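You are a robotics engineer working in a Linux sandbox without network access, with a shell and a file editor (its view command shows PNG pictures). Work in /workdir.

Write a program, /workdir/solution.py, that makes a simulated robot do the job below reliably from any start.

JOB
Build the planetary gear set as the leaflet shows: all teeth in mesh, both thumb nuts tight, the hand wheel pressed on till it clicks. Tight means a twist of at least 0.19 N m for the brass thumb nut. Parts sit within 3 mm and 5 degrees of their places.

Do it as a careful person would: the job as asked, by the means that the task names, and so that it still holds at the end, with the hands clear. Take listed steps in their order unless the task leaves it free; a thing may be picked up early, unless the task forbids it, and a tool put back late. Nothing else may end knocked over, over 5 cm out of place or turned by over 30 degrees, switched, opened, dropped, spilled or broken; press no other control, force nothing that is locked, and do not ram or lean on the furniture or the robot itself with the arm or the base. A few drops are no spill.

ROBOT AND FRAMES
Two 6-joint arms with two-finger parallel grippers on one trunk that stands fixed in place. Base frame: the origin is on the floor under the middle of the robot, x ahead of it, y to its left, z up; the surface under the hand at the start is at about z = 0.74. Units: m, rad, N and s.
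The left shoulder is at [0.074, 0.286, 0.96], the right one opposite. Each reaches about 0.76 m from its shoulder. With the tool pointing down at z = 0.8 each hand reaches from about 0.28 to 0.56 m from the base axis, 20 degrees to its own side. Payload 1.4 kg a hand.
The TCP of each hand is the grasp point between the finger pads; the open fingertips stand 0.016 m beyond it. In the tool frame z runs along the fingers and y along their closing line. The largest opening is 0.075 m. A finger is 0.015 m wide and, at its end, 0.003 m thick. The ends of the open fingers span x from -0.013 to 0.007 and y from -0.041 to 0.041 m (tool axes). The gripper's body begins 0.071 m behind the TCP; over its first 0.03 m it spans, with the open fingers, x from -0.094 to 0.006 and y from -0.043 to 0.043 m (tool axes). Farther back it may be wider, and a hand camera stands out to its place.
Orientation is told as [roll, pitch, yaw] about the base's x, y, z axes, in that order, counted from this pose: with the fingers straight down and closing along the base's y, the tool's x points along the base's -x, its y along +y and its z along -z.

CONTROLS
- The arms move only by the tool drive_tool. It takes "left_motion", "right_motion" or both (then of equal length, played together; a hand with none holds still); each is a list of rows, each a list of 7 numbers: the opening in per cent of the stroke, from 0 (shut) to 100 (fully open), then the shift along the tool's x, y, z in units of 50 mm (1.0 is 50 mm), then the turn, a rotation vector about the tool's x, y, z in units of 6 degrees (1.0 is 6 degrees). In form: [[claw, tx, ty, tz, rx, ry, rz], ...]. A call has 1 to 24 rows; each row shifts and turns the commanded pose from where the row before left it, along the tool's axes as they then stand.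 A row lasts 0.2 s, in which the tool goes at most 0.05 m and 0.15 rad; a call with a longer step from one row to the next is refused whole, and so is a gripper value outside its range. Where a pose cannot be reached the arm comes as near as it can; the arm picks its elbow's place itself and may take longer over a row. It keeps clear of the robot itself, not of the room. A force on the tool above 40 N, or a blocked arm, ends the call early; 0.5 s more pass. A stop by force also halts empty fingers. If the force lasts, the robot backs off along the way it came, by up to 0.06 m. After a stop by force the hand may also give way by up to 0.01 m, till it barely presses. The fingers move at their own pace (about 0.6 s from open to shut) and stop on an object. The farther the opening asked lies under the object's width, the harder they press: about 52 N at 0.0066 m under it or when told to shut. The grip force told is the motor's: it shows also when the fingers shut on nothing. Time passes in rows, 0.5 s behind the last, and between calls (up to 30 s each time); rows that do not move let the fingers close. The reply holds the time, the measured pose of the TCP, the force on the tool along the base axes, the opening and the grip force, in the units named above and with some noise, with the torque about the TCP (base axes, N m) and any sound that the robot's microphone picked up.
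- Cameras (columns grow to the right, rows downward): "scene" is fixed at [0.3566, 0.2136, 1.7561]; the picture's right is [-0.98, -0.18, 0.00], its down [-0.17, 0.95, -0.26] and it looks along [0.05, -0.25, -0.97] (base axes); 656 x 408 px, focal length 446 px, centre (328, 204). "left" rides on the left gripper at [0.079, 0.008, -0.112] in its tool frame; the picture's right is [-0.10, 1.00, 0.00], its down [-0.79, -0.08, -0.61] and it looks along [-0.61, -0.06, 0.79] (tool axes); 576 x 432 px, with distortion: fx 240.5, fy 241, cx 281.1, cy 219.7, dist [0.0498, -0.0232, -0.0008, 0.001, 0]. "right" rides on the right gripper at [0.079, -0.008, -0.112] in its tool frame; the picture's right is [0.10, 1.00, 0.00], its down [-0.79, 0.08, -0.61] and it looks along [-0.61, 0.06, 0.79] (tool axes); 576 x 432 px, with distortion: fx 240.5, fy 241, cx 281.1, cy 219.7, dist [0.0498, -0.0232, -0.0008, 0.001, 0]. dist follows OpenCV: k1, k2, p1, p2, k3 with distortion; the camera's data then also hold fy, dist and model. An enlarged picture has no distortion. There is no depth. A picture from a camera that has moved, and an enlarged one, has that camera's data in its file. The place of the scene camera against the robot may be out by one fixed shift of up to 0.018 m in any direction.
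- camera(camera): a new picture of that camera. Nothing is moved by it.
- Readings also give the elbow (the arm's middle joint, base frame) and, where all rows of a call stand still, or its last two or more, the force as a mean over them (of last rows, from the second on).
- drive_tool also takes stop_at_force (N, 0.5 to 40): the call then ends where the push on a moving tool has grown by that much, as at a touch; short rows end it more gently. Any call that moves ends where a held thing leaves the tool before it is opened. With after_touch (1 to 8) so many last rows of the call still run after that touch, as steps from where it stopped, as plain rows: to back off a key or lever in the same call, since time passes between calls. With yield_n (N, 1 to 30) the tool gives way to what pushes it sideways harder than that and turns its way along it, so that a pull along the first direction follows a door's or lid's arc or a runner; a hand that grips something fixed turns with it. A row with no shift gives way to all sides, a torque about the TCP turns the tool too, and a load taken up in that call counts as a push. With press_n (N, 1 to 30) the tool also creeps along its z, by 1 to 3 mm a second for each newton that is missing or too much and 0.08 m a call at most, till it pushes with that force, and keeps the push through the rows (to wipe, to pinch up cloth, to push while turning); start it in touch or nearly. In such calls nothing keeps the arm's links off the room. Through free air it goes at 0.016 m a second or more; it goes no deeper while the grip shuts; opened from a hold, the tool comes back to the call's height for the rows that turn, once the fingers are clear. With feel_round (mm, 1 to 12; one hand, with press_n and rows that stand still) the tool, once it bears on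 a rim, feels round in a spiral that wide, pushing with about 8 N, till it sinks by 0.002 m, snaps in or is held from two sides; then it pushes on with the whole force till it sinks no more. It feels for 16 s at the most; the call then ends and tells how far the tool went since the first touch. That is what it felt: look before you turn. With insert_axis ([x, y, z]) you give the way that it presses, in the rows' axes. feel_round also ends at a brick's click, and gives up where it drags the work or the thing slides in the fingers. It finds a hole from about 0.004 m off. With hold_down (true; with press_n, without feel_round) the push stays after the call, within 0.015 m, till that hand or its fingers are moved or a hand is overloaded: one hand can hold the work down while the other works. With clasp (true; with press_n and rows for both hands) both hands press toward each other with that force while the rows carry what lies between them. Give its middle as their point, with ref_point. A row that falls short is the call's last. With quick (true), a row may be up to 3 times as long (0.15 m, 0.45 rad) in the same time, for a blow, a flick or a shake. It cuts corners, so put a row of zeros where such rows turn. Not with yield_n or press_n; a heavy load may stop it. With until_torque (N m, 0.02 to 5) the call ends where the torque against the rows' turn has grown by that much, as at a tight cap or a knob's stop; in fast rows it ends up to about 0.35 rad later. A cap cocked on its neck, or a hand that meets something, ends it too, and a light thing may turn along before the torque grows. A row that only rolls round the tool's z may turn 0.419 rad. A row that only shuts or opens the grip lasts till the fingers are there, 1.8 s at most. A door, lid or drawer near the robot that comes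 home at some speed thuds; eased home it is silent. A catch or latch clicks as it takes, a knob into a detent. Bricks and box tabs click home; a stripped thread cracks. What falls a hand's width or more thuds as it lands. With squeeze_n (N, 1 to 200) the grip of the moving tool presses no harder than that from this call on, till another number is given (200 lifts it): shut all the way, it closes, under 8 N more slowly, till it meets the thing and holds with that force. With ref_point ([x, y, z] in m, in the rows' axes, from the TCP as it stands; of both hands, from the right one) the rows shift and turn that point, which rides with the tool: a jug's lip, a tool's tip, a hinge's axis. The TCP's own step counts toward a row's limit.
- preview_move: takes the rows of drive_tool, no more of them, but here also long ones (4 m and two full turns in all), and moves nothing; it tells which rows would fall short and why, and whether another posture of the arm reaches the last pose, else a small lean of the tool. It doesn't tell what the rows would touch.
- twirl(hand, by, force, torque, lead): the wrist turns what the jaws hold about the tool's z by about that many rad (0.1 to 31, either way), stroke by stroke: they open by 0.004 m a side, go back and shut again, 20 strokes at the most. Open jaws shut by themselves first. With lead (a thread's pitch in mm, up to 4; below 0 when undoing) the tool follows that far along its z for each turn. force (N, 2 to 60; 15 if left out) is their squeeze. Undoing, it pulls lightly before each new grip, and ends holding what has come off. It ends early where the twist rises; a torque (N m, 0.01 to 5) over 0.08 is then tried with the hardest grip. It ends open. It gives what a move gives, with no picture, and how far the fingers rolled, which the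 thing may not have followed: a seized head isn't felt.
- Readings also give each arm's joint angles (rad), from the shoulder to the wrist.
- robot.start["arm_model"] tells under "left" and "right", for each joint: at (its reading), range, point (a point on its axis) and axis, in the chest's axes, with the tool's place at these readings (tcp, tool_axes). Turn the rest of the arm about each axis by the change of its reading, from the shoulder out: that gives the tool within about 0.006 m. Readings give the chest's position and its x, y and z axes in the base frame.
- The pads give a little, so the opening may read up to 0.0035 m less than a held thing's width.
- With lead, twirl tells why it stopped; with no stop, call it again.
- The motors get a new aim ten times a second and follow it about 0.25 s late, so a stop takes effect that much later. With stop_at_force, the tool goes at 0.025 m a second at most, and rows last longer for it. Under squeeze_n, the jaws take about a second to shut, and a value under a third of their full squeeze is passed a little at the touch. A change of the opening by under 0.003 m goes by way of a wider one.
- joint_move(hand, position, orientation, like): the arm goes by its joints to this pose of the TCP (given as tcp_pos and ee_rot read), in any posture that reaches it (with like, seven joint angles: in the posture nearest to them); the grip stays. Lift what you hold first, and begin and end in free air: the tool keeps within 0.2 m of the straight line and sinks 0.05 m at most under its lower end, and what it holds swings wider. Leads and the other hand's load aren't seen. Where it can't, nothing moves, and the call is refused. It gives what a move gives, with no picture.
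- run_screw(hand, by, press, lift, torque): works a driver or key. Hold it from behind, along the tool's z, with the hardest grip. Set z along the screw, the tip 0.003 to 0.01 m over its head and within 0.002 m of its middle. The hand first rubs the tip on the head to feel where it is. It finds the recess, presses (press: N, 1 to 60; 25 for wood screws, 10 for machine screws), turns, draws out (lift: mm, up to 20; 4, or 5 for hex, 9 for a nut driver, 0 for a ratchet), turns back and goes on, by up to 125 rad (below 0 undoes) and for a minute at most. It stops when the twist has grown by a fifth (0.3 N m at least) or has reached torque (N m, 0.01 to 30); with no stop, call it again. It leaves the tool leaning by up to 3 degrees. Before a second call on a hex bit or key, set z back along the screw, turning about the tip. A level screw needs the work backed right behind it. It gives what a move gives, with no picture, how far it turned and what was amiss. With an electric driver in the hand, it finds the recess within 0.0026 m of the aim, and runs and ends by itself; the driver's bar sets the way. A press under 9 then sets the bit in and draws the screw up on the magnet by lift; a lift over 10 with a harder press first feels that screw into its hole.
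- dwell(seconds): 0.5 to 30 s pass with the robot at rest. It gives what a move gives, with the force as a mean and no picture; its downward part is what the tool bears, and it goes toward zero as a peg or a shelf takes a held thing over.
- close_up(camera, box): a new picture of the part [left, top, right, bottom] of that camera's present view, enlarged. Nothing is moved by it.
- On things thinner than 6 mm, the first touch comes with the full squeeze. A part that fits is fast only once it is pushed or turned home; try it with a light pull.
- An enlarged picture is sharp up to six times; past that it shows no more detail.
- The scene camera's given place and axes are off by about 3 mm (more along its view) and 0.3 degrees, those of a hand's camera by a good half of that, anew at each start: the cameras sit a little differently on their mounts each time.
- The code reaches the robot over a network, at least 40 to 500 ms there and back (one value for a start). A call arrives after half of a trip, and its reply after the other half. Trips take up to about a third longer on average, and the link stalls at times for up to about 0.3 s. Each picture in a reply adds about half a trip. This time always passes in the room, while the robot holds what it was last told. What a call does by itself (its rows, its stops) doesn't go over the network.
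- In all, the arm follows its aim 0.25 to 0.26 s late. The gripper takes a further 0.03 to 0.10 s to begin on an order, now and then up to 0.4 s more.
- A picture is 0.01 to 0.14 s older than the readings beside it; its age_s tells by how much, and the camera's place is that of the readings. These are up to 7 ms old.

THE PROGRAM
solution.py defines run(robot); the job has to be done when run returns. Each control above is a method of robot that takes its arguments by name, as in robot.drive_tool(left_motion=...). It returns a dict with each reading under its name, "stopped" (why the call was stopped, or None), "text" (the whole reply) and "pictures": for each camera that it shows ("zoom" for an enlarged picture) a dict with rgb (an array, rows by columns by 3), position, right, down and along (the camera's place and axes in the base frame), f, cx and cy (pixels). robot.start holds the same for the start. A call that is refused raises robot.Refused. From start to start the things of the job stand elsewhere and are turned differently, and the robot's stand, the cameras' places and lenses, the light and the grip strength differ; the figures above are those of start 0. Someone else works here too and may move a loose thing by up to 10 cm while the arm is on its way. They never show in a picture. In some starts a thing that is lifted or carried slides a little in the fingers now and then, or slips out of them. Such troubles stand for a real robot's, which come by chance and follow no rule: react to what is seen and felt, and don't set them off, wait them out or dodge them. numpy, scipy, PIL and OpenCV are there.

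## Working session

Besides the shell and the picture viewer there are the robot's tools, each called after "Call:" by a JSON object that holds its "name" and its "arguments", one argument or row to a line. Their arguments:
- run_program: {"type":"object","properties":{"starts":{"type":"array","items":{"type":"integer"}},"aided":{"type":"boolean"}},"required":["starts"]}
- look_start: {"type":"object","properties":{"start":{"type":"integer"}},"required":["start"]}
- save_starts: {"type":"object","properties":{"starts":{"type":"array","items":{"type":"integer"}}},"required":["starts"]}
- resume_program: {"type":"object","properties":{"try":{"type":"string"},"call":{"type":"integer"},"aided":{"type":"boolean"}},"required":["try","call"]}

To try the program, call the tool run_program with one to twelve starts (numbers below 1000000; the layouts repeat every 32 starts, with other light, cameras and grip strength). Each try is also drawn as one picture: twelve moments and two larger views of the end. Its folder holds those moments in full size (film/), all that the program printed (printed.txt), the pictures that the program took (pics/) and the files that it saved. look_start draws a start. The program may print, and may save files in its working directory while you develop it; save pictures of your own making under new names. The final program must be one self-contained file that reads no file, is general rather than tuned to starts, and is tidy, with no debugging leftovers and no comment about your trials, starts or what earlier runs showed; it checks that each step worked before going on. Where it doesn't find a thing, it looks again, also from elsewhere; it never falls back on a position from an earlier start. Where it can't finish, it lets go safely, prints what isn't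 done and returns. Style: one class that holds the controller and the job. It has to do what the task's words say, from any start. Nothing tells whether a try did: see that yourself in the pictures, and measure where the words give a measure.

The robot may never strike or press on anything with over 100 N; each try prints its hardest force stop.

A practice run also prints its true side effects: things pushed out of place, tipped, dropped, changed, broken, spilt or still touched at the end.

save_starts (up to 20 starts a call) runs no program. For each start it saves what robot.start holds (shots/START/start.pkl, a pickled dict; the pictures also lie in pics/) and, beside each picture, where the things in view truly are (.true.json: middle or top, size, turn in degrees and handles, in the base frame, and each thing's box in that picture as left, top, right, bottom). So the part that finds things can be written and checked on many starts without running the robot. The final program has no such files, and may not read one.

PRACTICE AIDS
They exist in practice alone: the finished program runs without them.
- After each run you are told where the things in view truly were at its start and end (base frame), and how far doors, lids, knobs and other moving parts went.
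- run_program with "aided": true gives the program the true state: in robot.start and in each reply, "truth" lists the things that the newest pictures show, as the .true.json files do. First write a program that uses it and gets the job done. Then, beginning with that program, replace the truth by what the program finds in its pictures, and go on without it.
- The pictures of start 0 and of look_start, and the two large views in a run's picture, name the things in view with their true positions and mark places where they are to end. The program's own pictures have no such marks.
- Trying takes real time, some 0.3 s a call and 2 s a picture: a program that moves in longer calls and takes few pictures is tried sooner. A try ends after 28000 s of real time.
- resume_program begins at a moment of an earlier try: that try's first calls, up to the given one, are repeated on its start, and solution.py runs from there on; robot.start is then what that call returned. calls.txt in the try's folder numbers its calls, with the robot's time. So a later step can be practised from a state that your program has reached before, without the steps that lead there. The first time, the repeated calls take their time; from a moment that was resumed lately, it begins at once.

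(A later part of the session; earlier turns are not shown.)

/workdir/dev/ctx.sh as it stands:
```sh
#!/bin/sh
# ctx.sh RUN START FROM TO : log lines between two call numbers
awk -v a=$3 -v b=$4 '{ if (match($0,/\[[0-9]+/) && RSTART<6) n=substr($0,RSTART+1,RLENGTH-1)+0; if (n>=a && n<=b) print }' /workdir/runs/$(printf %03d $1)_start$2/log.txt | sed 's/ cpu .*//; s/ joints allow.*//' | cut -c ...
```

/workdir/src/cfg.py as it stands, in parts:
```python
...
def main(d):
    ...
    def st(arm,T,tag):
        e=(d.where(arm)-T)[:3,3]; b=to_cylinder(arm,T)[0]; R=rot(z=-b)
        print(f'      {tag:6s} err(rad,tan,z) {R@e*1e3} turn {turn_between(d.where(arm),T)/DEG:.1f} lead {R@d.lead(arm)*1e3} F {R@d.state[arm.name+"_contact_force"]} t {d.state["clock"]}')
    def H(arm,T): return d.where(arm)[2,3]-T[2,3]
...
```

Call:
{"name": "run_program", "arguments": {
  "starts": [1,4,7,11,0]
}}

```text
start 1: the program ran to its end; ended at 869 s after 545 calls; force stops 0; side effects: none; picture: runs/023_start1/film.png
truly, at the start (base frame, m): gear plate middle [0.414, 0.114, 0.77], turned -176.0 degrees; sun gear middle [0.274, 0.424, 0.764], turned -12.0 degrees; planet gear middle [0.367, -0.114, 0.752], turned -47.0 degrees; planet gear middle [0.294, -0.179, 0.752], turned 171.0 degrees; planet gear middle [0.516, -0.054, 0.752], turned 75.0 degrees; planet gear middle [0.59, -0.099, 0.752], turned -48.0 degrees; ring gear middle [0.557, 0.418, 0.751], turned -19.0 degrees; spacer sleeve middle [0.367, 0.266, 0.754], turned 155.0 degrees; spacer sleeve middle [0.322, 0.493, 0.754], turned -46.0 degrees; gear bridge middle [0.234, 0.132, 0.744], turned 80.0 degrees; brass thumb nut middle [0.574, 0.227, 0.747], turned -48.0 degrees; brass thumb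 nut middle [0.613, 0.137, 0.747], turned -167.0 degrees; hand wheel middle [0.568, 0.033, 0.748], turned -18.0 degrees
truly, at the end (base frame, m): gear plate middle [0.35, 0.052, 0.77], turned -175.0 degrees; sun gear middle [0.351, 0.052, 0.776], turned -85.0 degrees; planet gear middle [0.367, -0.114, 0.752], turned -47.0 degrees; planet gear middle [0.327, 0.024, 0.764], turned -160.0 degrees; planet gear middle [0.234, -0.563, 0.752], turned -14.0 degrees; planet gear middle [0.59, -0.099, 0.752], turned -48.0 degrees; ring gear middle [0.557, 0.418, 0.751], turned -19.0 degrees; spacer sleeve middle [0.367, 0.266, 0.754], turned 155.0 degrees; spacer sleeve middle [0.322, 0.493, 0.754], turned -46.0 degrees; gear bridge middle [0.306, 0.221, 0.744], turned 0.0 degrees; brass thumb nut middle [0.574, 0.227, 0.747], turned -48.0 degrees; brass thumb nut middle [0.613, 0.137, 0.747], turned -167.0 degrees; hand wheel middle [0.568, 0.033, 0.748], turned -18.0 degrees
fitted 2 troubles 3 MB 198 TIMES {'drive_tool': [377.0, 1111.0, 865.0], 'close_up': [162.0, 262.0, 0.0], 'camera': [2.0, 4.0, 0.0], 'joint_move': [4.0, 5.0, 4.0]} cpu 96 wall 1476 16:16:18

start 4: the program ran to its end; ended at 1622 s after 947 calls; force stops 0; side effects: gears planet is still touched; picture: runs/023_start4/film.png
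truly, at the start (base frame, m): gear plate middle [0.571, -0.005, 0.77], turned 31.0 degrees; sun gear middle [0.371, 0.194, 0.764], turned 117.0 degrees; planet gear middle [0.329, -0.057, 0.752], turned -64.0 degrees; planet gear middle [0.318, -0.248, 0.752], turned 128.0 degrees; planet gear middle [0.621, -0.26, 0.752], turned 130.0 degrees; planet gear middle [0.47, -0.187, 0.752], turned 79.0 degrees; ring gear middle [0.547, 0.22, 0.751], turned -75.0 degrees; spacer sleeve middle [0.335, 0.122, 0.754], turned 129.0 degrees; spacer sleeve middle [0.348, 0.305, 0.754], turned 97.0 degrees; gear bridge middle [0.405, -0.048, 0.744], turned 91.0 degrees; brass thumb nut middle [0.534, -0.183, 0.747], turned -154.0 degrees; brass thumb nut middle [0.363, -0.176, 0.747], turned 89.0 degrees; hand wheel middle [0.43, -0.268, 0.748], turned -55.0 degrees
truly, at the end (base frame, m): gear plate middle [0.422, 0.048, 0.77], turned 37.0 degrees; sun gear middle [0.422, 0.048, 0.776], turned 97.0 degrees; planet gear middle [0.417, 0.013, 0.764], turned 22.0 degrees; planet gear middle [0.318, -0.248, 0.752], turned 128.0 degrees; planet gear middle [0.384, 0.052, 0.822], turned 172.0 degrees; planet gear middle [0.47, -0.187, 0.752], turned 79.0 degrees; ring gear middle [0.547, 0.22, 0.751], turned -75.0 degrees; spacer sleeve middle [0.335, 0.122, 0.754], turned 129.0 degrees; spacer sleeve middle [0.348, 0.305, 0.754], turned 97.0 degrees; gear bridge middle [0.521, -0.263, 0.744], turned 45.0 degrees; brass thumb nut middle [0.534, -0.183, 0.747], turned -154.0 degrees; brass thumb nut middle [0.363, -0.176, 0.747], turned 89.0 degrees; hand wheel middle [0.43, -0.268, 0.748], turned -55.0 degrees; gear set leaflet middle [0.83, -0.007, 0.873], turned -91.0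 degrees
fitted 2 troubles 3 MB 198 TIMES {'drive_tool': [676.0, 2362.0, 1612.0], 'close_up': [258.0, 384.0, 0.0], 'camera': [2.0, 4.0, 0.0], 'joint_move': [11.0, 16.0, 10.0]} cpu 142 wall 2905 16:15:48

start 7: the program ran to its end; ended at 700 s after 485 calls; force stops 0; side effects: none; picture: runs/023_start7/film.png
truly, at the start (base frame, m): gear plate middle [0.455, 0.041, 0.77], turned -78.0 degrees; sun gear middle [0.297, 0.288, 0.764], turned -82.0 degrees; planet gear middle [0.405, -0.233, 0.752], turned 68.0 degrees; planet gear middle [0.255, -0.104, 0.752], turned -65.0 degrees; planet gear middle [0.511, -0.189, 0.752], turned 165.0 degrees; planet gear middle [0.268, -0.204, 0.752], turned 65.0 degrees; ring gear middle [0.505, 0.309, 0.751], turned 128.0 degrees; spacer sleeve middle [0.194, 0.174, 0.754], turned -119.0 degrees; spacer sleeve middle [0.217, 0.265, 0.754], turned 177.0 degrees; gear bridge middle [0.286, 0.12, 0.744], turned 110.0 degrees; brass thumb nut middle [0.45, -0.136, 0.747], turned -149.0 degrees; brass thumb nut middle [0.331, -0.124, 0.747], turned 46.0 degrees; hand wheel middle [0.58, -0.193, 0.748], turned -11.0 degrees; gear set leaflet middle [0.734, 0.022, 0.873], turned -94.0 degrees
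truly, at the end (base frame, m): gear plate middle [0.359, 0.026, 0.77], turned -79.0 degrees; sun gear middle [0.358, 0.026, 0.776], turned -109.0 degrees; planet gear middle [0.405, -0.233, 0.752], turned 68.0 degrees; planet gear middle [0.329, 0.047, 0.764], turned -64.0 degrees; planet gear middle [0.379, 0.056, 0.764], turned -154.0 degrees; planet gear middle [0.268, -0.204, 0.752], turned 65.0 degrees; ring gear middle [0.505, 0.309, 0.751], turned 128.0 degrees; spacer sleeve middle [0.194, 0.174, 0.754], turned -119.0 degrees; spacer sleeve middle [0.217, 0.265, 0.754], turned 177.0 degrees; gear bridge middle [0.34, 0.196, 0.744], turned -180.0 degrees; brass thumb nut middle [0.45, -0.136, 0.747], turned -149.0 degrees; brass thumb nut middle [0.331, -0.124, 0.747], turned 46.0 degrees; hand wheel middle [0.58, -0.193, 0.748], turned -11.0 degrees; gear set leaflet middle [0.734, 0.022, 0.873], turned -94.0 degrees
fitted 3 troubles 0 MB 197 TIMES {'drive_tool': [338.0, 959.0, 695.0], 'close_up': [141.0, 197.0, 0.0], 'camera': [2.0, 3.0, 0.0], 'joint_move': [4.0, 5.0, 3.0]} cpu 85 wall 1249 16:15:44

start 11: the program ran to its end; ended at 910 s after 533 calls; force stops 0; side effects: none; picture: runs/023_start11/film.png
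truly, at the start (base frame, m): gear plate middle [0.501, -0.076, 0.77], turned -85.0 degrees; sun gear middle [0.659, 0.045, 0.764], turned 162.0 degrees; planet gear middle [0.46, -0.253, 0.752], turned -93.0 degrees; planet gear middle [0.337, -0.345, 0.752], turned -24.0 degrees; planet gear middle [0.547, -0.256, 0.752], turned -104.0 degrees; planet gear middle [0.477, -0.349, 0.752], turned -20.0 degrees; ring gear middle [0.612, 0.217, 0.751], turned 176.0 degrees; spacer sleeve middle [0.253, 0.121, 0.754], turned 133.0 degrees; spacer sleeve middle [0.269, 0.074, 0.754], turned -81.0 degrees; gear bridge middle [0.346, -0.049, 0.744], turned -100.0 degrees; brass thumb nut middle [0.302, -0.21, 0.747], turned -165.0 degrees; brass thumb nut middle [0.622, -0.28, 0.747], turned -12.0 degrees; hand wheel middle [0.667, -0.115, 0.748], turned 21.0 degrees
truly, at the end (base frame, m): gear plate middle [0.399, -0.003, 0.77], turned -85.0 degrees; sun gear middle [0.4, -0.003, 0.776], turned 155.0 degrees; planet gear middle [0.46, -0.253, 0.752], turned -93.0 degrees; planet gear middle [0.337, -0.345, 0.752], turned -24.0 degrees; planet gear middle [0.371, 0.02, 0.764], turned -69.0 degrees; planet gear middle [0.427, -0.026, 0.764], turned 21.0 degrees; ring gear middle [0.612, 0.217, 0.751], turned 176.0 degrees; spacer sleeve middle [0.253, 0.121, 0.754], turned 133.0 degrees; spacer sleeve middle [0.269, 0.074, 0.754], turned -81.0 degrees; gear bridge middle [0.285, -0.08, 0.744], turned -90.0 degrees; brass thumb nut middle [0.302, -0.21, 0.747], turned -165.0 degrees; brass thumb nut middle [0.622, -0.28, 0.747], turned -12.0 degrees; hand wheel middle [0.667, -0.115, 0.748], turned 21.0 degrees; gear set leaflet middle [0.814, -0.044, 0.873], turned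 -89.0 degrees
fitted 3 troubles 1 MB 199 TIMES {'drive_tool': [372.0, 1187.0, 903.0], 'close_up': [153.0, 240.0, 0.0], 'camera': [2.0, 4.0, 0.0], 'joint_move': [6.0, 8.0, 6.0]} cpu 95 wall 1535 16:15:46

start 0: the program ran to its end; ended at 764 s after 507 calls; force stops 0; side effects: none; picture: runs/023_start0/film.png
truly, at the start (base frame, m): gear plate middle [0.478, -0.077, 0.77], turned 70.0 degrees; sun gear middle [0.441, 0.101, 0.764], turned 158.0 degrees; planet gear middle [0.426, -0.295, 0.752], turned -76.0 degrees; planet gear middle [0.641, -0.191, 0.752], turned -30.0 degrees; planet gear middle [0.346, -0.325, 0.752], turned -142.0 degrees; planet gear middle [0.668, -0.292, 0.752], turned -38.0 degrees; ring gear middle [0.582, 0.19, 0.751], turned 152.0 degrees; spacer sleeve middle [0.445, 0.32, 0.754], turned 40.0 degrees; spacer sleeve middle [0.382, 0.163, 0.754], turned 104.0 degrees; gear bridge middle [0.32, -0.161, 0.744], turned -83.0 degrees; brass thumb nut middle [0.573, -0.335, 0.747], turned -37.0 degrees; brass thumb nut middle [0.627, -0.117, 0.747], turned -166.0 degrees; hand wheel middle [0.527, -0.269, 0.748], turned -8.0 degrees
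truly, at the end (base frame, m): gear plate middle [0.4, -0.04, 0.77], turned 93.0 degrees; sun gear middle [0.401, -0.04, 0.776], turned 62.0 degrees; planet gear middle [0.427, -0.065, 0.764], turned -42.0 degrees; planet gear middle [0.641, -0.191, 0.752], turned -30.0 degrees; planet gear middle [0.376, -0.067, 0.764], turned -101.0 degrees; planet gear middle [0.668, -0.292, 0.752], turned -38.0 degrees; ring gear middle [0.582, 0.19, 0.751], turned 152.0 degrees; spacer sleeve middle [0.445, 0.32, 0.754], turned 40.0 degrees; spacer sleeve middle [0.382, 0.163, 0.754], turned 104.0 degrees; gear bridge middle [0.397, -0.199, 0.744], turned 158.0 degrees; brass thumb nut middle [0.573, -0.335, 0.747], turned -37.0 degrees; brass thumb nut middle [0.627, -0.117, 0.747], turned -166.0 degrees; hand wheel middle [0.527, -0.269, 0.748], turned -8.0 degrees
fitted 3 troubles 0 MB 196 TIMES {'drive_tool': [356.0, 1053.0, 759.0], 'close_up': [143.0, 194.0, 0.0], 'camera': [2.0, 4.0, 0.0], 'joint_move': [6.0, 6.0, 5.0]} cpu 87 wall 1344 16:15:45
```

```bash
cd /workdir; for s in 0 1 4 7 11; do echo "== $s"; grep -E "TRIAL|RESULT|TROUBLE|!!" runs/023_start$s/log.txt | awk '/TRIAL/{e=$4" "$8; next} /RESULT/{printf "%s t%s %s %s %s%s%s | ", substr($2,1,2),$5,$6,$8,($10=="True"?"1st":""),($10=="False"?($12=="True"?"OK":"FAIL"):""),($10=="False"?$14"s":""); n++; if(n%9==0) print e; next} {print substr($0,1,150)}'; done; grep -h TEXT runs/023_start*/log.txt | cut -c1-330 | head -12
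```

```text
== 0
su t0 spiral 0 1st | su t0 feel 0 1st | su t0 spiral 0 OK5s | su t0 spiral 1.2 OK5s |    [169] !! stopped in row 2 (left hand): it sank and bears again, or is held from two sides; the commanded pose is now the measured one | ["left join
su t0 feel 1.2 OK3s | su t0 spiral 2 OK5s | su t0 feel 2 OK18s | su t0 spiral 2.5 1st | su t0 feel 2.5 OK18s | left 0.80
pl t0 spiral 0 FAIL10s | pl t0 feel 0 1st | pl t0 spiral 0 FAIL10s | pl t0 spiral 1.2 1st | pl t0 feel 1.2 1st | pl t0 spiral 2 FAIL10s | pl t0 feel 2 FAIL17s | pl t0 spiral 2.5 1st |    [356] !! stopped in row 2 (right hand): it sank and bears again, or is held from two sides; the commanded pose is now the measured one | ["right jo
pl t0 feel 2.5 OK13s | right 0.85
pl t30 spiral 0 1st | pl t30 feel 0 1st | pl t30 spiral 0 1st | pl t30 spiral 1.2 OK10s | pl t30 feel 1.2 OK18s | pl t30 spiral 2 OK10s | pl t30 feel 2 1st | pl t30 spiral 2.5 1st | pl t30 feel 2.5 1st | right 1.92
== 1
su t0 spiral 0 1st | su t0 feel 0 1st | su t0 spiral 0 1st | su t0 spiral 1.2 1st | su t0 feel 1.2 1st | su t0 spiral 2 OK5s | su t0 feel 2 FAIL17s | su t0 spiral 2.5 OK5s | su t0 feel 2.5 1st | left 1.20
pl t0 spiral 0 1st | pl t0 feel 0 1st | pl t0 spiral 0 1st | pl t0 spiral 1.2 1st | pl t0 feel 1.2 OK18s | pl t0 spiral 2 1st | pl t0 feel 2 1st | pl t0 spiral 2.5 FAIL10s | pl t0 feel 2.5 FAIL17s | right 1.06
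pl t30 spiral 0 1st | pl t30 feel 0 1st | pl t30 spiral 0 1st | pl t30 spiral 1.2 1st | pl t30 feel 1.2 1st | pl t30 spiral 2 1st | pl t30 feel 2 1st | pl t30 spiral 2.5 OK5s | pl t30 feel 2.5 1st | right 1.64
TROUBLE: the planet gear does not go on
   [532] !! stopped in row 7 (right hand): the held thing left the tool; the commanded pose is now the measured one | ["right joints allow a turn abou
TROUBLE: the right arm fell short (stopped in row 7 (right hand): the held thing left the tool; the commanded pose is now the measured one)
TROUBLE: the planet gear has slipped out of the fingers
== 4
su t0 spiral 0 1st | su t0 feel 0 OK18s | su t0 spiral 0 1st | su t0 spiral 1.2 1st | su t0 feel 1.2 1st | su t0 spiral 2 OK5s | su t0 feel 2 1st | su t0 spiral 2.5 1st | su t0 feel 2.5 1st | left 0.91
pl t0 spiral 0 OK5s | pl t0 feel 0 OK19s | pl t0 spiral 0 1st | pl t0 spiral 1.2 1st | pl t0 feel 1.2 OK19s | pl t0 spiral 2 1st | pl t0 feel 2 OK19s | pl t0 spiral 2.5 1st | pl t0 feel 2.5 OK19s | left 0.86
pl t30 spiral 0 1st | pl t30 feel 0 OK18s | pl t30 spiral 0 OK10s | pl t30 spiral 1.2 FAIL10s | pl t30 feel 1.2 FAIL17s | pl t30 spiral 2 FAIL10s |    [525] !! stopped in row 2 (right hand): it sank and bears again, or is held from two sides; the commanded pose is now the measured one | ["right jo
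pl t30 feel 2 OK5s | pl t30 spiral 2.5 OK5s | pl t30 feel 2.5 1st | right 1.53
TROUBLE: the planet gear does not go on
pl t30 spiral 0 1st | pl t30 feel 0 1st | pl t30 spiral 0 OK5s | pl t30 spiral 1.2 OK5s | pl t30 feel 1.2 FAIL17s | pl t30 spiral 2 1st | pl t30 feel 2 1st | pl t30 spiral 2.5 OK10s |    [726] !! stopped in row 2 (right hand): it sank and bears again, or is held from two sides; the commanded pose is now the measured one | ["right jo
pl t30 feel 2.5 OK5s | right 1.50
TROUBLE: the planet gear does not go on
pl t30 spiral 0 1st | pl t30 feel 0 1st | pl t30 spiral 0 1st | pl t30 spiral 1.2 FAIL10s | pl t30 feel 1.2 1st | pl t30 spiral 2 1st | pl t30 feel 2 FAIL17s | pl t30 spiral 2.5 FAIL10s | pl t30 feel 2.5 1st | right 1.51
TROUBLE: the planet gear does not go on
== 7
su t0 spiral 0 1st | su t0 feel 0 1st | su t0 spiral 0 OK5s | su t0 spiral 1.2 1st | su t0 feel 1.2 1st | su t0 spiral 2 1st | su t0 feel 2 FAIL17s | su t0 spiral 2.5 1st | su t0 feel 2.5 1st | left 1.09
pl t0 spiral 0 1st | pl t0 feel 0 1st | pl t0 spiral 0 1st | pl t0 spiral 1.2 1st | pl t0 feel 1.2 OK18s | pl t0 spiral 2 1st | pl t0 feel 2 1st | pl t0 spiral 2.5 1st |    [337] !! stopped in row 2 (right hand): it sank and bears again, or is held from two sides; the commanded pose is now the measured one | ["right jo
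pl t0 feel 2.5 OK19s | right 0.95
pl t30 spiral 0 1st | pl t30 feel 0 1st | pl t30 spiral 0 1st | pl t30 spiral 1.2 1st | pl t30 feel 1.2 1st | pl t30 spiral 2 FAIL10s | pl t30 feel 2 FAIL17s | pl t30 spiral 2.5 1st | pl t30 feel 2.5 1st | right 1.59
== 11
TROUBLE: the sun gear is not where it was
su t30 spiral 0 1st |    [172] !! stopped in row 2 (left hand): it sank and bears again, or is held from two sides; the commanded pose is now the measured one | ["left join
su t30 feel 0 OK3s | su t30 spiral 0 1st | su t30 spiral 1.2 OK5s | su t30 feel 1.2 OK18s | su t30 spiral 2 OK5s |    [225] !! stopped in row 2 (left hand): it sank and bears again, or is held from two sides; the commanded pose is now the measured one | ["left join
su t30 feel 2 OK11s | su t30 spiral 2.5 OK5s | su t30 feel 2.5 OK18s | left 1.73
pl t0 spiral 0 1st | pl t0 feel 0 1st | pl t0 spiral 0 1st | pl t0 spiral 1.2 1st | pl t0 feel 1.2 OK18s | pl t0 spiral 2 1st | pl t0 feel 2 1st | pl t0 spiral 2.5 OK10s |    [376] !! stopped in row 2 (right hand): it sank and bears again, or is held from two sides; the commanded pose is now the measured one | ["right jo
pl t0 feel 2.5 OK17s | right 0.84
pl t30 spiral 0 1st | pl t30 feel 0 1st | pl t30 spiral 0 1st | pl t30 spiral 1.2 FAIL10s | pl t30 feel 1.2 1st | pl t30 spiral 2 FAIL10s | pl t30 feel 2 1st | pl t30 spiral 2.5 OK5s | pl t30 feel 2.5 1st | right 1.76
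      TEXT ["left joints allow a turn about the tool's z of: [0.524, -3.491]", 'the left tool went since the first touch: [-0.0004, -0.0001, -0.0088]', 'stopped in row 2 (left hand): it sank and bears again, or is held from two sides; the commanded pose is now the measured one']
      TEXT ["left joints allow a turn about the tool's z of: [0.524, -3.491]", 'the left tool went since the first touch: [0.0004, 0.0, 0.0001]']
      TEXT ["left joints allow a turn about the tool's z of: [0.524, -3.491]", 'the left tool went since the first touch: [0.0003, 0.0004, 0.0001]']
      TEXT ["right joints allow a turn about the tool's z of: [2.094, -1.92]", 'the right tool went since the first touch: [0.0001, 0.0005, 0.0]']
      TEXT ["right joints allow a turn about the tool's z of: [2.094, -1.92]", 'the right tool went since the first touch: [0.003, -0.0011, -0.0213]', 'stopped in row 2 (right hand): it sank and bears again, or is held from two sides; the commanded pose is now the measured one']
      TEXT ["right joints allow a turn about the tool's z of: [2.094, -2.094]", 'the right tool went since the first touch: [0.0003, 0.0003, 0.0001]']
      TEXT ["left joints allow a turn about the tool's z of: [2.094, -2.094]", 'the left tool went since the first touch: [-0.0007, -0.0012, -0.0001]']
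      TEXT ["right joints allow a turn about the tool's z of: [2.094, -2.094]", 'the right tool went since the first touch: [-0.0001, -0.0001, 0.0]']
      TEXT ["right joints allow a turn about the tool's z of: [2.094, -2.094]", 'the right tool went since the first touch: [0.001, -0.0003, 0.0]']
      TEXT ["left joints allow a turn about the tool's z of: [2.094, -1.92]", 'the left tool went since the first touch: [-0.0001, 0.0001, -0.009]', 'stopped in row 2 (left hand): it sank and bears again, or is held from two sides; the commanded pose is now the measured one']
      TEXT ["left joints allow a turn about the tool's z of: [2.094, -1.92]", 'the left tool went since the first touch: [0.0003, -0.0001, 0.0]']
      TEXT ["left joints allow a turn about the tool's z of: [2.269, -1.92]", 'the left tool went since the first touch: [-0.0014, 0.001, -0.0098]', 'stopped in row 2 (left hand): it sank and bears again, or is held from two sides; the commanded pose is now the measured one']
```

```bash
cd /workdir; f() { awk -v n=$2 '/TRIAL/{c++} c==n && /TRIAL|^      |RESULT/' runs/023_start$1/log.txt | grep -v TEXT | sed 's/err(rad,tan,z)//; s/ t [0-9.]*$//; s/^ *//' | cut -c1-110; }; f 0 10; f 0 12; f 0 15; f 4 22; f 4 23; f 4 24; f 11 22; f 7 24; sh dev/ctx.sh 23 1 490 530 130 | grep -v "planet gear 0\|plate 0"
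```

```text
TRIAL planet gear right tilt 0 elbow 0.84 spiral off 0 dir 337
hover   [-1.5  3.3 35.5] turn 0.6 lead [ 1.1 -3.9 -3.2] F [-0.1  0.8  0.6]
+6      [-0.5  1.4 28.3] turn 0.5 lead [ 1.7 -5.3 -2.2] F [-0.8  0.2  0.4]
+3.5    [ 0.6  0.6 25.8] turn 0.5 lead [ 1.  -5.9 -3.4] F [-0.2  1.1  0.9]
+1.5    [-0.2  0.5 21.7] turn 0.5 lead [ 1.3 -6.4 -2.5] F [-0.7 -0.2 -0.4]
-3      [-0.3  0.3 21.2] turn 0.5 lead [ 1.6 -6.7 -5.6] F [-2.2  0.1  2.7]
push    [-0.2  0.4 21.1] turn 0.5 lead [  0.9  -6.5 -10.7] F [0.1 1.  4.5]
R4      [-0.3  3.  21.2] turn 0.6 lead [-0.1 -2.8 -6.9] F [ 1.4 -0.3  2.1]
R6.5    [ 0.5  3.5 21.3] turn 0.8 lead [-0.9 -3.3 -6.9] F [ 0.  -0.4  2.4]
RESULT planet gear tilt 0 spiral off 0 first False ok False dt 10
TRIAL planet gear right tilt 0 elbow 0.84 spiral off 0 dir 161
hover   [-1.7  2.3 33.5] turn 0.3 lead [ 1.3 -3.5 -1.3] F [ 0.8  0.5 -0.4]
+6      [-0.7  1.4 30.3] turn 0.4 lead [ 2.  -4.9 -4.3] F [-0.6  0.2 -1. ]
+3.5    [ 0.9  0.6 23.9] turn 0.5 lead [ 1.1 -5.5 -3.6] F [1.5 1.  0.8]
+1.5    [ 0.2 -0.2 22.2] turn 0.5 lead [ 0.8 -5.3 -3.3] F [ 1.8 -0.1 -0.3]
-3      [-0.2  0.5 21.3] turn 0.5 lead [ 1.  -5.8 -6.4] F [-0.1 -0.3  3.3]
push    [-0.2  0.5 21.1] turn 0.5 lead [  0.4  -5.5 -11.4] F [-0.3  0.9  4.7]
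R4      [-0.1  3.5 21.4] turn 0.4 lead [-0.3 -3.3 -7.9] F [ 0.3 -0.2  4. ]
R6.5    [ 0.   4.4 21.1] turn 0.5 lead [-0.4 -4.2 -7.5] F [1.4 0.1 3.5]
RESULT planet gear tilt 0 spiral off 0 first False ok False dt 10
TRIAL planet gear right tilt 0 elbow 0.84 spiral off 2 dir 76
hover   [-1.5  3.2 35.8] turn 0.5 lead [ 1.4 -3.4 -3.5] F [-0.5 -0.2  0.8]
+6      [-0.2  2.5 29.7] turn 0.4 lead [ 2.  -3.9 -3.7] F [0.1 0.8 0.1]
+3.5    [ 1.6  2.3 25.2] turn 0.4 lead [ 0.8 -4.2 -4.4] F [ 0.5  0.4 -0.2]
+1.5    [ 1.   2.3 22. ] turn 0.5 lead [ 0.3 -4.6 -3.9] F [ 0.  -0.1  0.5]
-3      [ 0.6  1.8 21.5] turn 0.5 lead [ 0.1 -4.4 -7.3] F [0.3 1.1 2.3]
push    [ 0.6  2.2 21.2] turn 0.6 lead [ -0.5  -4.7 -12.2] F [1.4 0.1 4.3]
R4      [ 0.8  4.7 21.2] turn 0.6 lead [-0.7 -2.6 -8.1] F [-1.   0.1  3.9]
R6.5    [ 1.   5.3 21.2] turn 0.7 lead [-1.  -3.2 -8.1] F [ 0.1 -0.2  2.2]
RESULT planet gear tilt 0 spiral off 2 first False ok False dt 10
TRIAL planet gear right tilt 30 elbow 1.50 spiral off 1.2 dir 53
hover   [ 2.5 -0.7 34.9] turn 0.2 lead [-1.9  0.5 -3.3] F [ 0.2 -0.4  0.9]
+6      [ 0.7  0.5 29.2] turn 0.2 lead [-1.9  1.  -3.2] F [ 0.1 -0.4 -0.3]
+3.5    [ 0.1  1.1 24.1] turn 0.3 lead [-1.3  0.8 -2.8] F [-0.2 -0.3  0. ]
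+1.5    [-0.   1.3 22.8] turn 0.3 lead [-0.6  0.5 -3.2] F [-0.2 -0.4  0.5]
-3      [ 2.9  1.6 22.4] turn 0.8 lead [-2.8 -0.  -7.6] F [-1.1 -0.6  3.5]
push    [ 3.6  0.5 22. ] turn 0.8 lead [-14.1   0.9 -16.1] F [0.  0.3 3.5]
R4      [ 4.4  0.7 22.6] turn 0.6 lead [-10.    0.2 -10.3] F [0.8 0.7 3.7]
R6.5    [ 5.8  0.4 22.5] turn 0.8 lead [-11.4   0.6 -10.2] F [0.3 0.8 1.9]
RESULT planet gear tilt 30 spiral off 1.2 first False ok False dt 10
TRIAL planet gear right tilt 30 elbow 1.51 feel off 1.2 dir 127
hover   [ 1.7  0.8 36.1] turn 0.6 lead [-2.2  1.  -4.2] F [-0.1  0.1 -0.8]
+6      [-2.   1.2 29.3] turn 0.5 lead [-0.9  0.8 -3.3] F [0.2 0.1 1. ]
+3.5    [ 0.1  1.4 24.5] turn 0.3 lead [-1.8  0.3 -3.3] F [ 0.5 -0.5  0.3]
+1.5    [-0.3  2.5 22.5] turn 0.5 lead [-2.2 -1.2 -3.3] F [0.5 0.8 0.8]
-3      [ 1.7 -0.2 22.4] turn 1.1 lead [-4.7 -0.  -7.7] F [-0.5 -0.   1.3]
push    [ 1.7  0.3 22.1] turn 0.8 lead [-15.3  -0.6 -16.2] F [-0.4 -0.1  4. ]
felt    [ 1.  -1.  22.1] turn 3.8 lead [0. 0. 0.] F [ 0.5 -0.7  5.4]
RESULT planet gear tilt 30 feel off 1.2 first False ok False dt 17
TRIAL planet gear right tilt 30 elbow 1.51 spiral off 2 dir 305
hover   [ 2.1 -1.4 34.9] turn 0.2 lead [-1.4  0.2 -2.6] F [ 0.5 -0.5  0.1]
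+6      [ 0.7 -1.3 28.5] turn 0.3 lead [-0.9 -0.2 -2.5] F [-1.  -0.9  1.1]
+3.5    [ 0.6 -1.3 25.2] turn 0.3 lead [-0.3 -0.5 -3.1] F [-0.1  0.  -0.1]
+1.5    [ 1.1 -1.6 22.2] turn 0.3 lead [-0.2 -0.5 -2.8] F [-0.6 -0.5  0.4]
-3      [ 3.5 -1.7 22.2] turn 0.8 lead [-2.6 -0.4 -7. ] F [-0.4  0.6  1.3]
push    [ 4.4 -2.1 22. ] turn 0.9 lead [-14.1  -0.  -15.7] F [-0.3  0.2  5.5]
R4      [ 3.9 -2.  22.4] turn 0.5 lead [-9.1  0.4 -9.8] F [ 0.  -0.6  3.1]
R6.5    [ 5.3 -2.9 22.1] turn 1.1 lead [-10.5   1.2  -9.5] F [ 0.  -1.2  1.9]
RESULT planet gear tilt 30 spiral off 2 first False ok False dt 10
TRIAL planet gear right tilt 30 elbow 1.75 spiral off 1.2 dir 55
hover   [ 2.6 -0.1 36.5] turn 0.5 lead [-2.3  0.5 -4.2] F [-0.6  0.6 -0.7]
+6      [-0.2  0.6 29. ] turn 0.5 lead [-1.3  0.9 -3. ] F [ 0.4 -0.1 -0.5]
+3.5    [-0.2  0.4 24.3] turn 0.5 lead [-0.5  1.4 -2.8] F [-0.9 -0.3  0.5]
+1.5    [ 1.2  1.  22.7] turn 0.3 lead [-1.   1.3 -3. ] F [ 0.3 -0.6 -0.3]
-3      [ 2.8  0.6 21.2] turn 0.7 lead [-3.1  1.7 -6.4] F [ 0.1 -0.  -0.4]
push    [ 2.6  1.7 20.4] turn 0.5 lead [-14.3   0.2 -14.6] F [-0.6 -0.1  2.3]
R4      [ 3.2  0.6 20.6] turn 0.2 lead [ -9.3   0.1 -10. ] F [0.7 0.6 4.2]
R6.5    [ 4.9 -0.4 21. ] turn 0.7 lead [-10.9   1.1 -10.5] F [0.9 0.5 1.7]
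RESULT planet gear tilt 30 spiral off 1.2 first False ok False dt 10
TRIAL planet gear right tilt 30 elbow 1.57 spiral off 2 dir 305
hover   [ 3.  -0.  35.5] turn 0.6 lead [-2.4  0.3 -3. ] F [ 0.4  0.3 -0.2]
+6      [-0.6 -1.6 27. ] turn 0.1 lead [-0.7  0.2 -1. ] F [-2.  -0.2  0.4]
+3.5    [-0.4 -1.1 24.5] turn 0.4 lead [ 0.8 -0.4 -0.9] F [-0.9 -0.2  0.7]
+1.5    [ 1.2 -1.6 22.4] turn 0.4 lead [ 0.7 -0.4 -0.7] F [-0.7  0.  -0.1]
-3      [ 4.  -1.6 21.2] turn 0.4 lead [-2.2 -0.5 -4. ] F [-0.8  0.2  0.8]
push    [ 4.2 -1.4 20.7] turn 0.6 lead [-13.8  -0.9 -13.6] F [-2.2  0.5  2.8]
R4      [ 3.5 -2.4 21.4] turn 0.4 lead [-9.2  0.6 -8.9] F [-0.4 -0.1  3.7]
R6.5    [ 5.7 -3.4 21.4] turn 0.7 lead [-11.4   1.6  -9. ] F [ 0.8 -1.3  2.7]
RESULT planet gear tilt 30 spiral off 2 first False ok False dt 10
[494-497] settle err [0.7 0.8 1.2] 0.5 lead [-0.5  2.8  0.5]
[499-500] settle err [-0.3 -0.3 -0.5] 0.6 lead [-0.2  3.1  1. ]
[500-504] lower left 20.9 err [ 3.6  4.2 20.9] 1.0 lead [-3.8 -1.  -6.6] F [0.2, 0.1, 0.7]
[509-512] settle err [ 0.4 -0.5 -1.1] 0.2 lead [-2.4  2.8  1.1]
[514-517] settle err [-0.5 -0.1  0.1] 0.5 lead [0.4 3.  2.9]
[519-520] settle err [0.  0.1 0.5] 0.6 lead [0.4 2.9 2.4]
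[522-523] settle err [-0.1  0.5  0.6] 0.6 lead [0.5 2.5 1.8]
[523-527] lower left 20.7 err [ 3.8  2.3 20.7] 0.6 lead [-3.3  0.2 -4.9] F [-0.8, -1.8, 1.5]
TROUBLE: the planet gear does not go on
STATE 530 t 843.8 16:40:22
```

```bash
cd /workdir; ls; wc -l src/*.py; cat src/mk.sh; cat dev/go.sh; nproc; free -g
```

```text
dev
pics
runs
shots
solution.py
src
start0
   397 src/a_base.py
   276 src/b_vision.py
   823 src/c_job.py
    50 src/cfg.py
    83 src/d_dev.py
  1496 src/final.py
  3125 total
cd /workdir/src; cat a_base.py b_vision.py c_job.py > final.py; if [ "$1" = final ]; then cp final.py ../solution.py; else cat final.py d_dev.py > ../solution.py; fi; python3 -c "import ast;ast.parse(open('../solution.py').read())"
#!/bin/sh
# go.sh RUN:START CALL STEPS MAXTROUBLES MINUTES
if [ "$1" = 0 ]; then S=None; else S="'/workdir/runs/$(printf %03d ${1%%:*})_start${1##*:}/state_$(printf %04d $2).pkl'"; fi
cat > /workdir/src/cfg.py <<EOT
STATE=$S
def main(d):
    d.troubles=0
    for i in range($3):
        d.save(); print('STATE',_DEV.n,'t',d.state['clock'],_time.strftime('%H:%M:%S'))
        if _time.time()>$(( $(date +%s) + 60*${5:-70} )): print('OUT OF TIME'); break
        try:
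            if d.attempt(): print('FINISHED'); break
        except Exception:
            _tb.print_exc(file=_sys.stdout); d.troubles+=3
        if d.troubles>=${4:-4}: break
    d.save(); print('STATE',_DEV.n,'t',d.state['clock'])
EOT
sh /workdir/src/mk.sh
2
               total        used        free      shared  buff/cache   available
Mem:               3           0           3           0           0           3
Swap:              0           0           0
```

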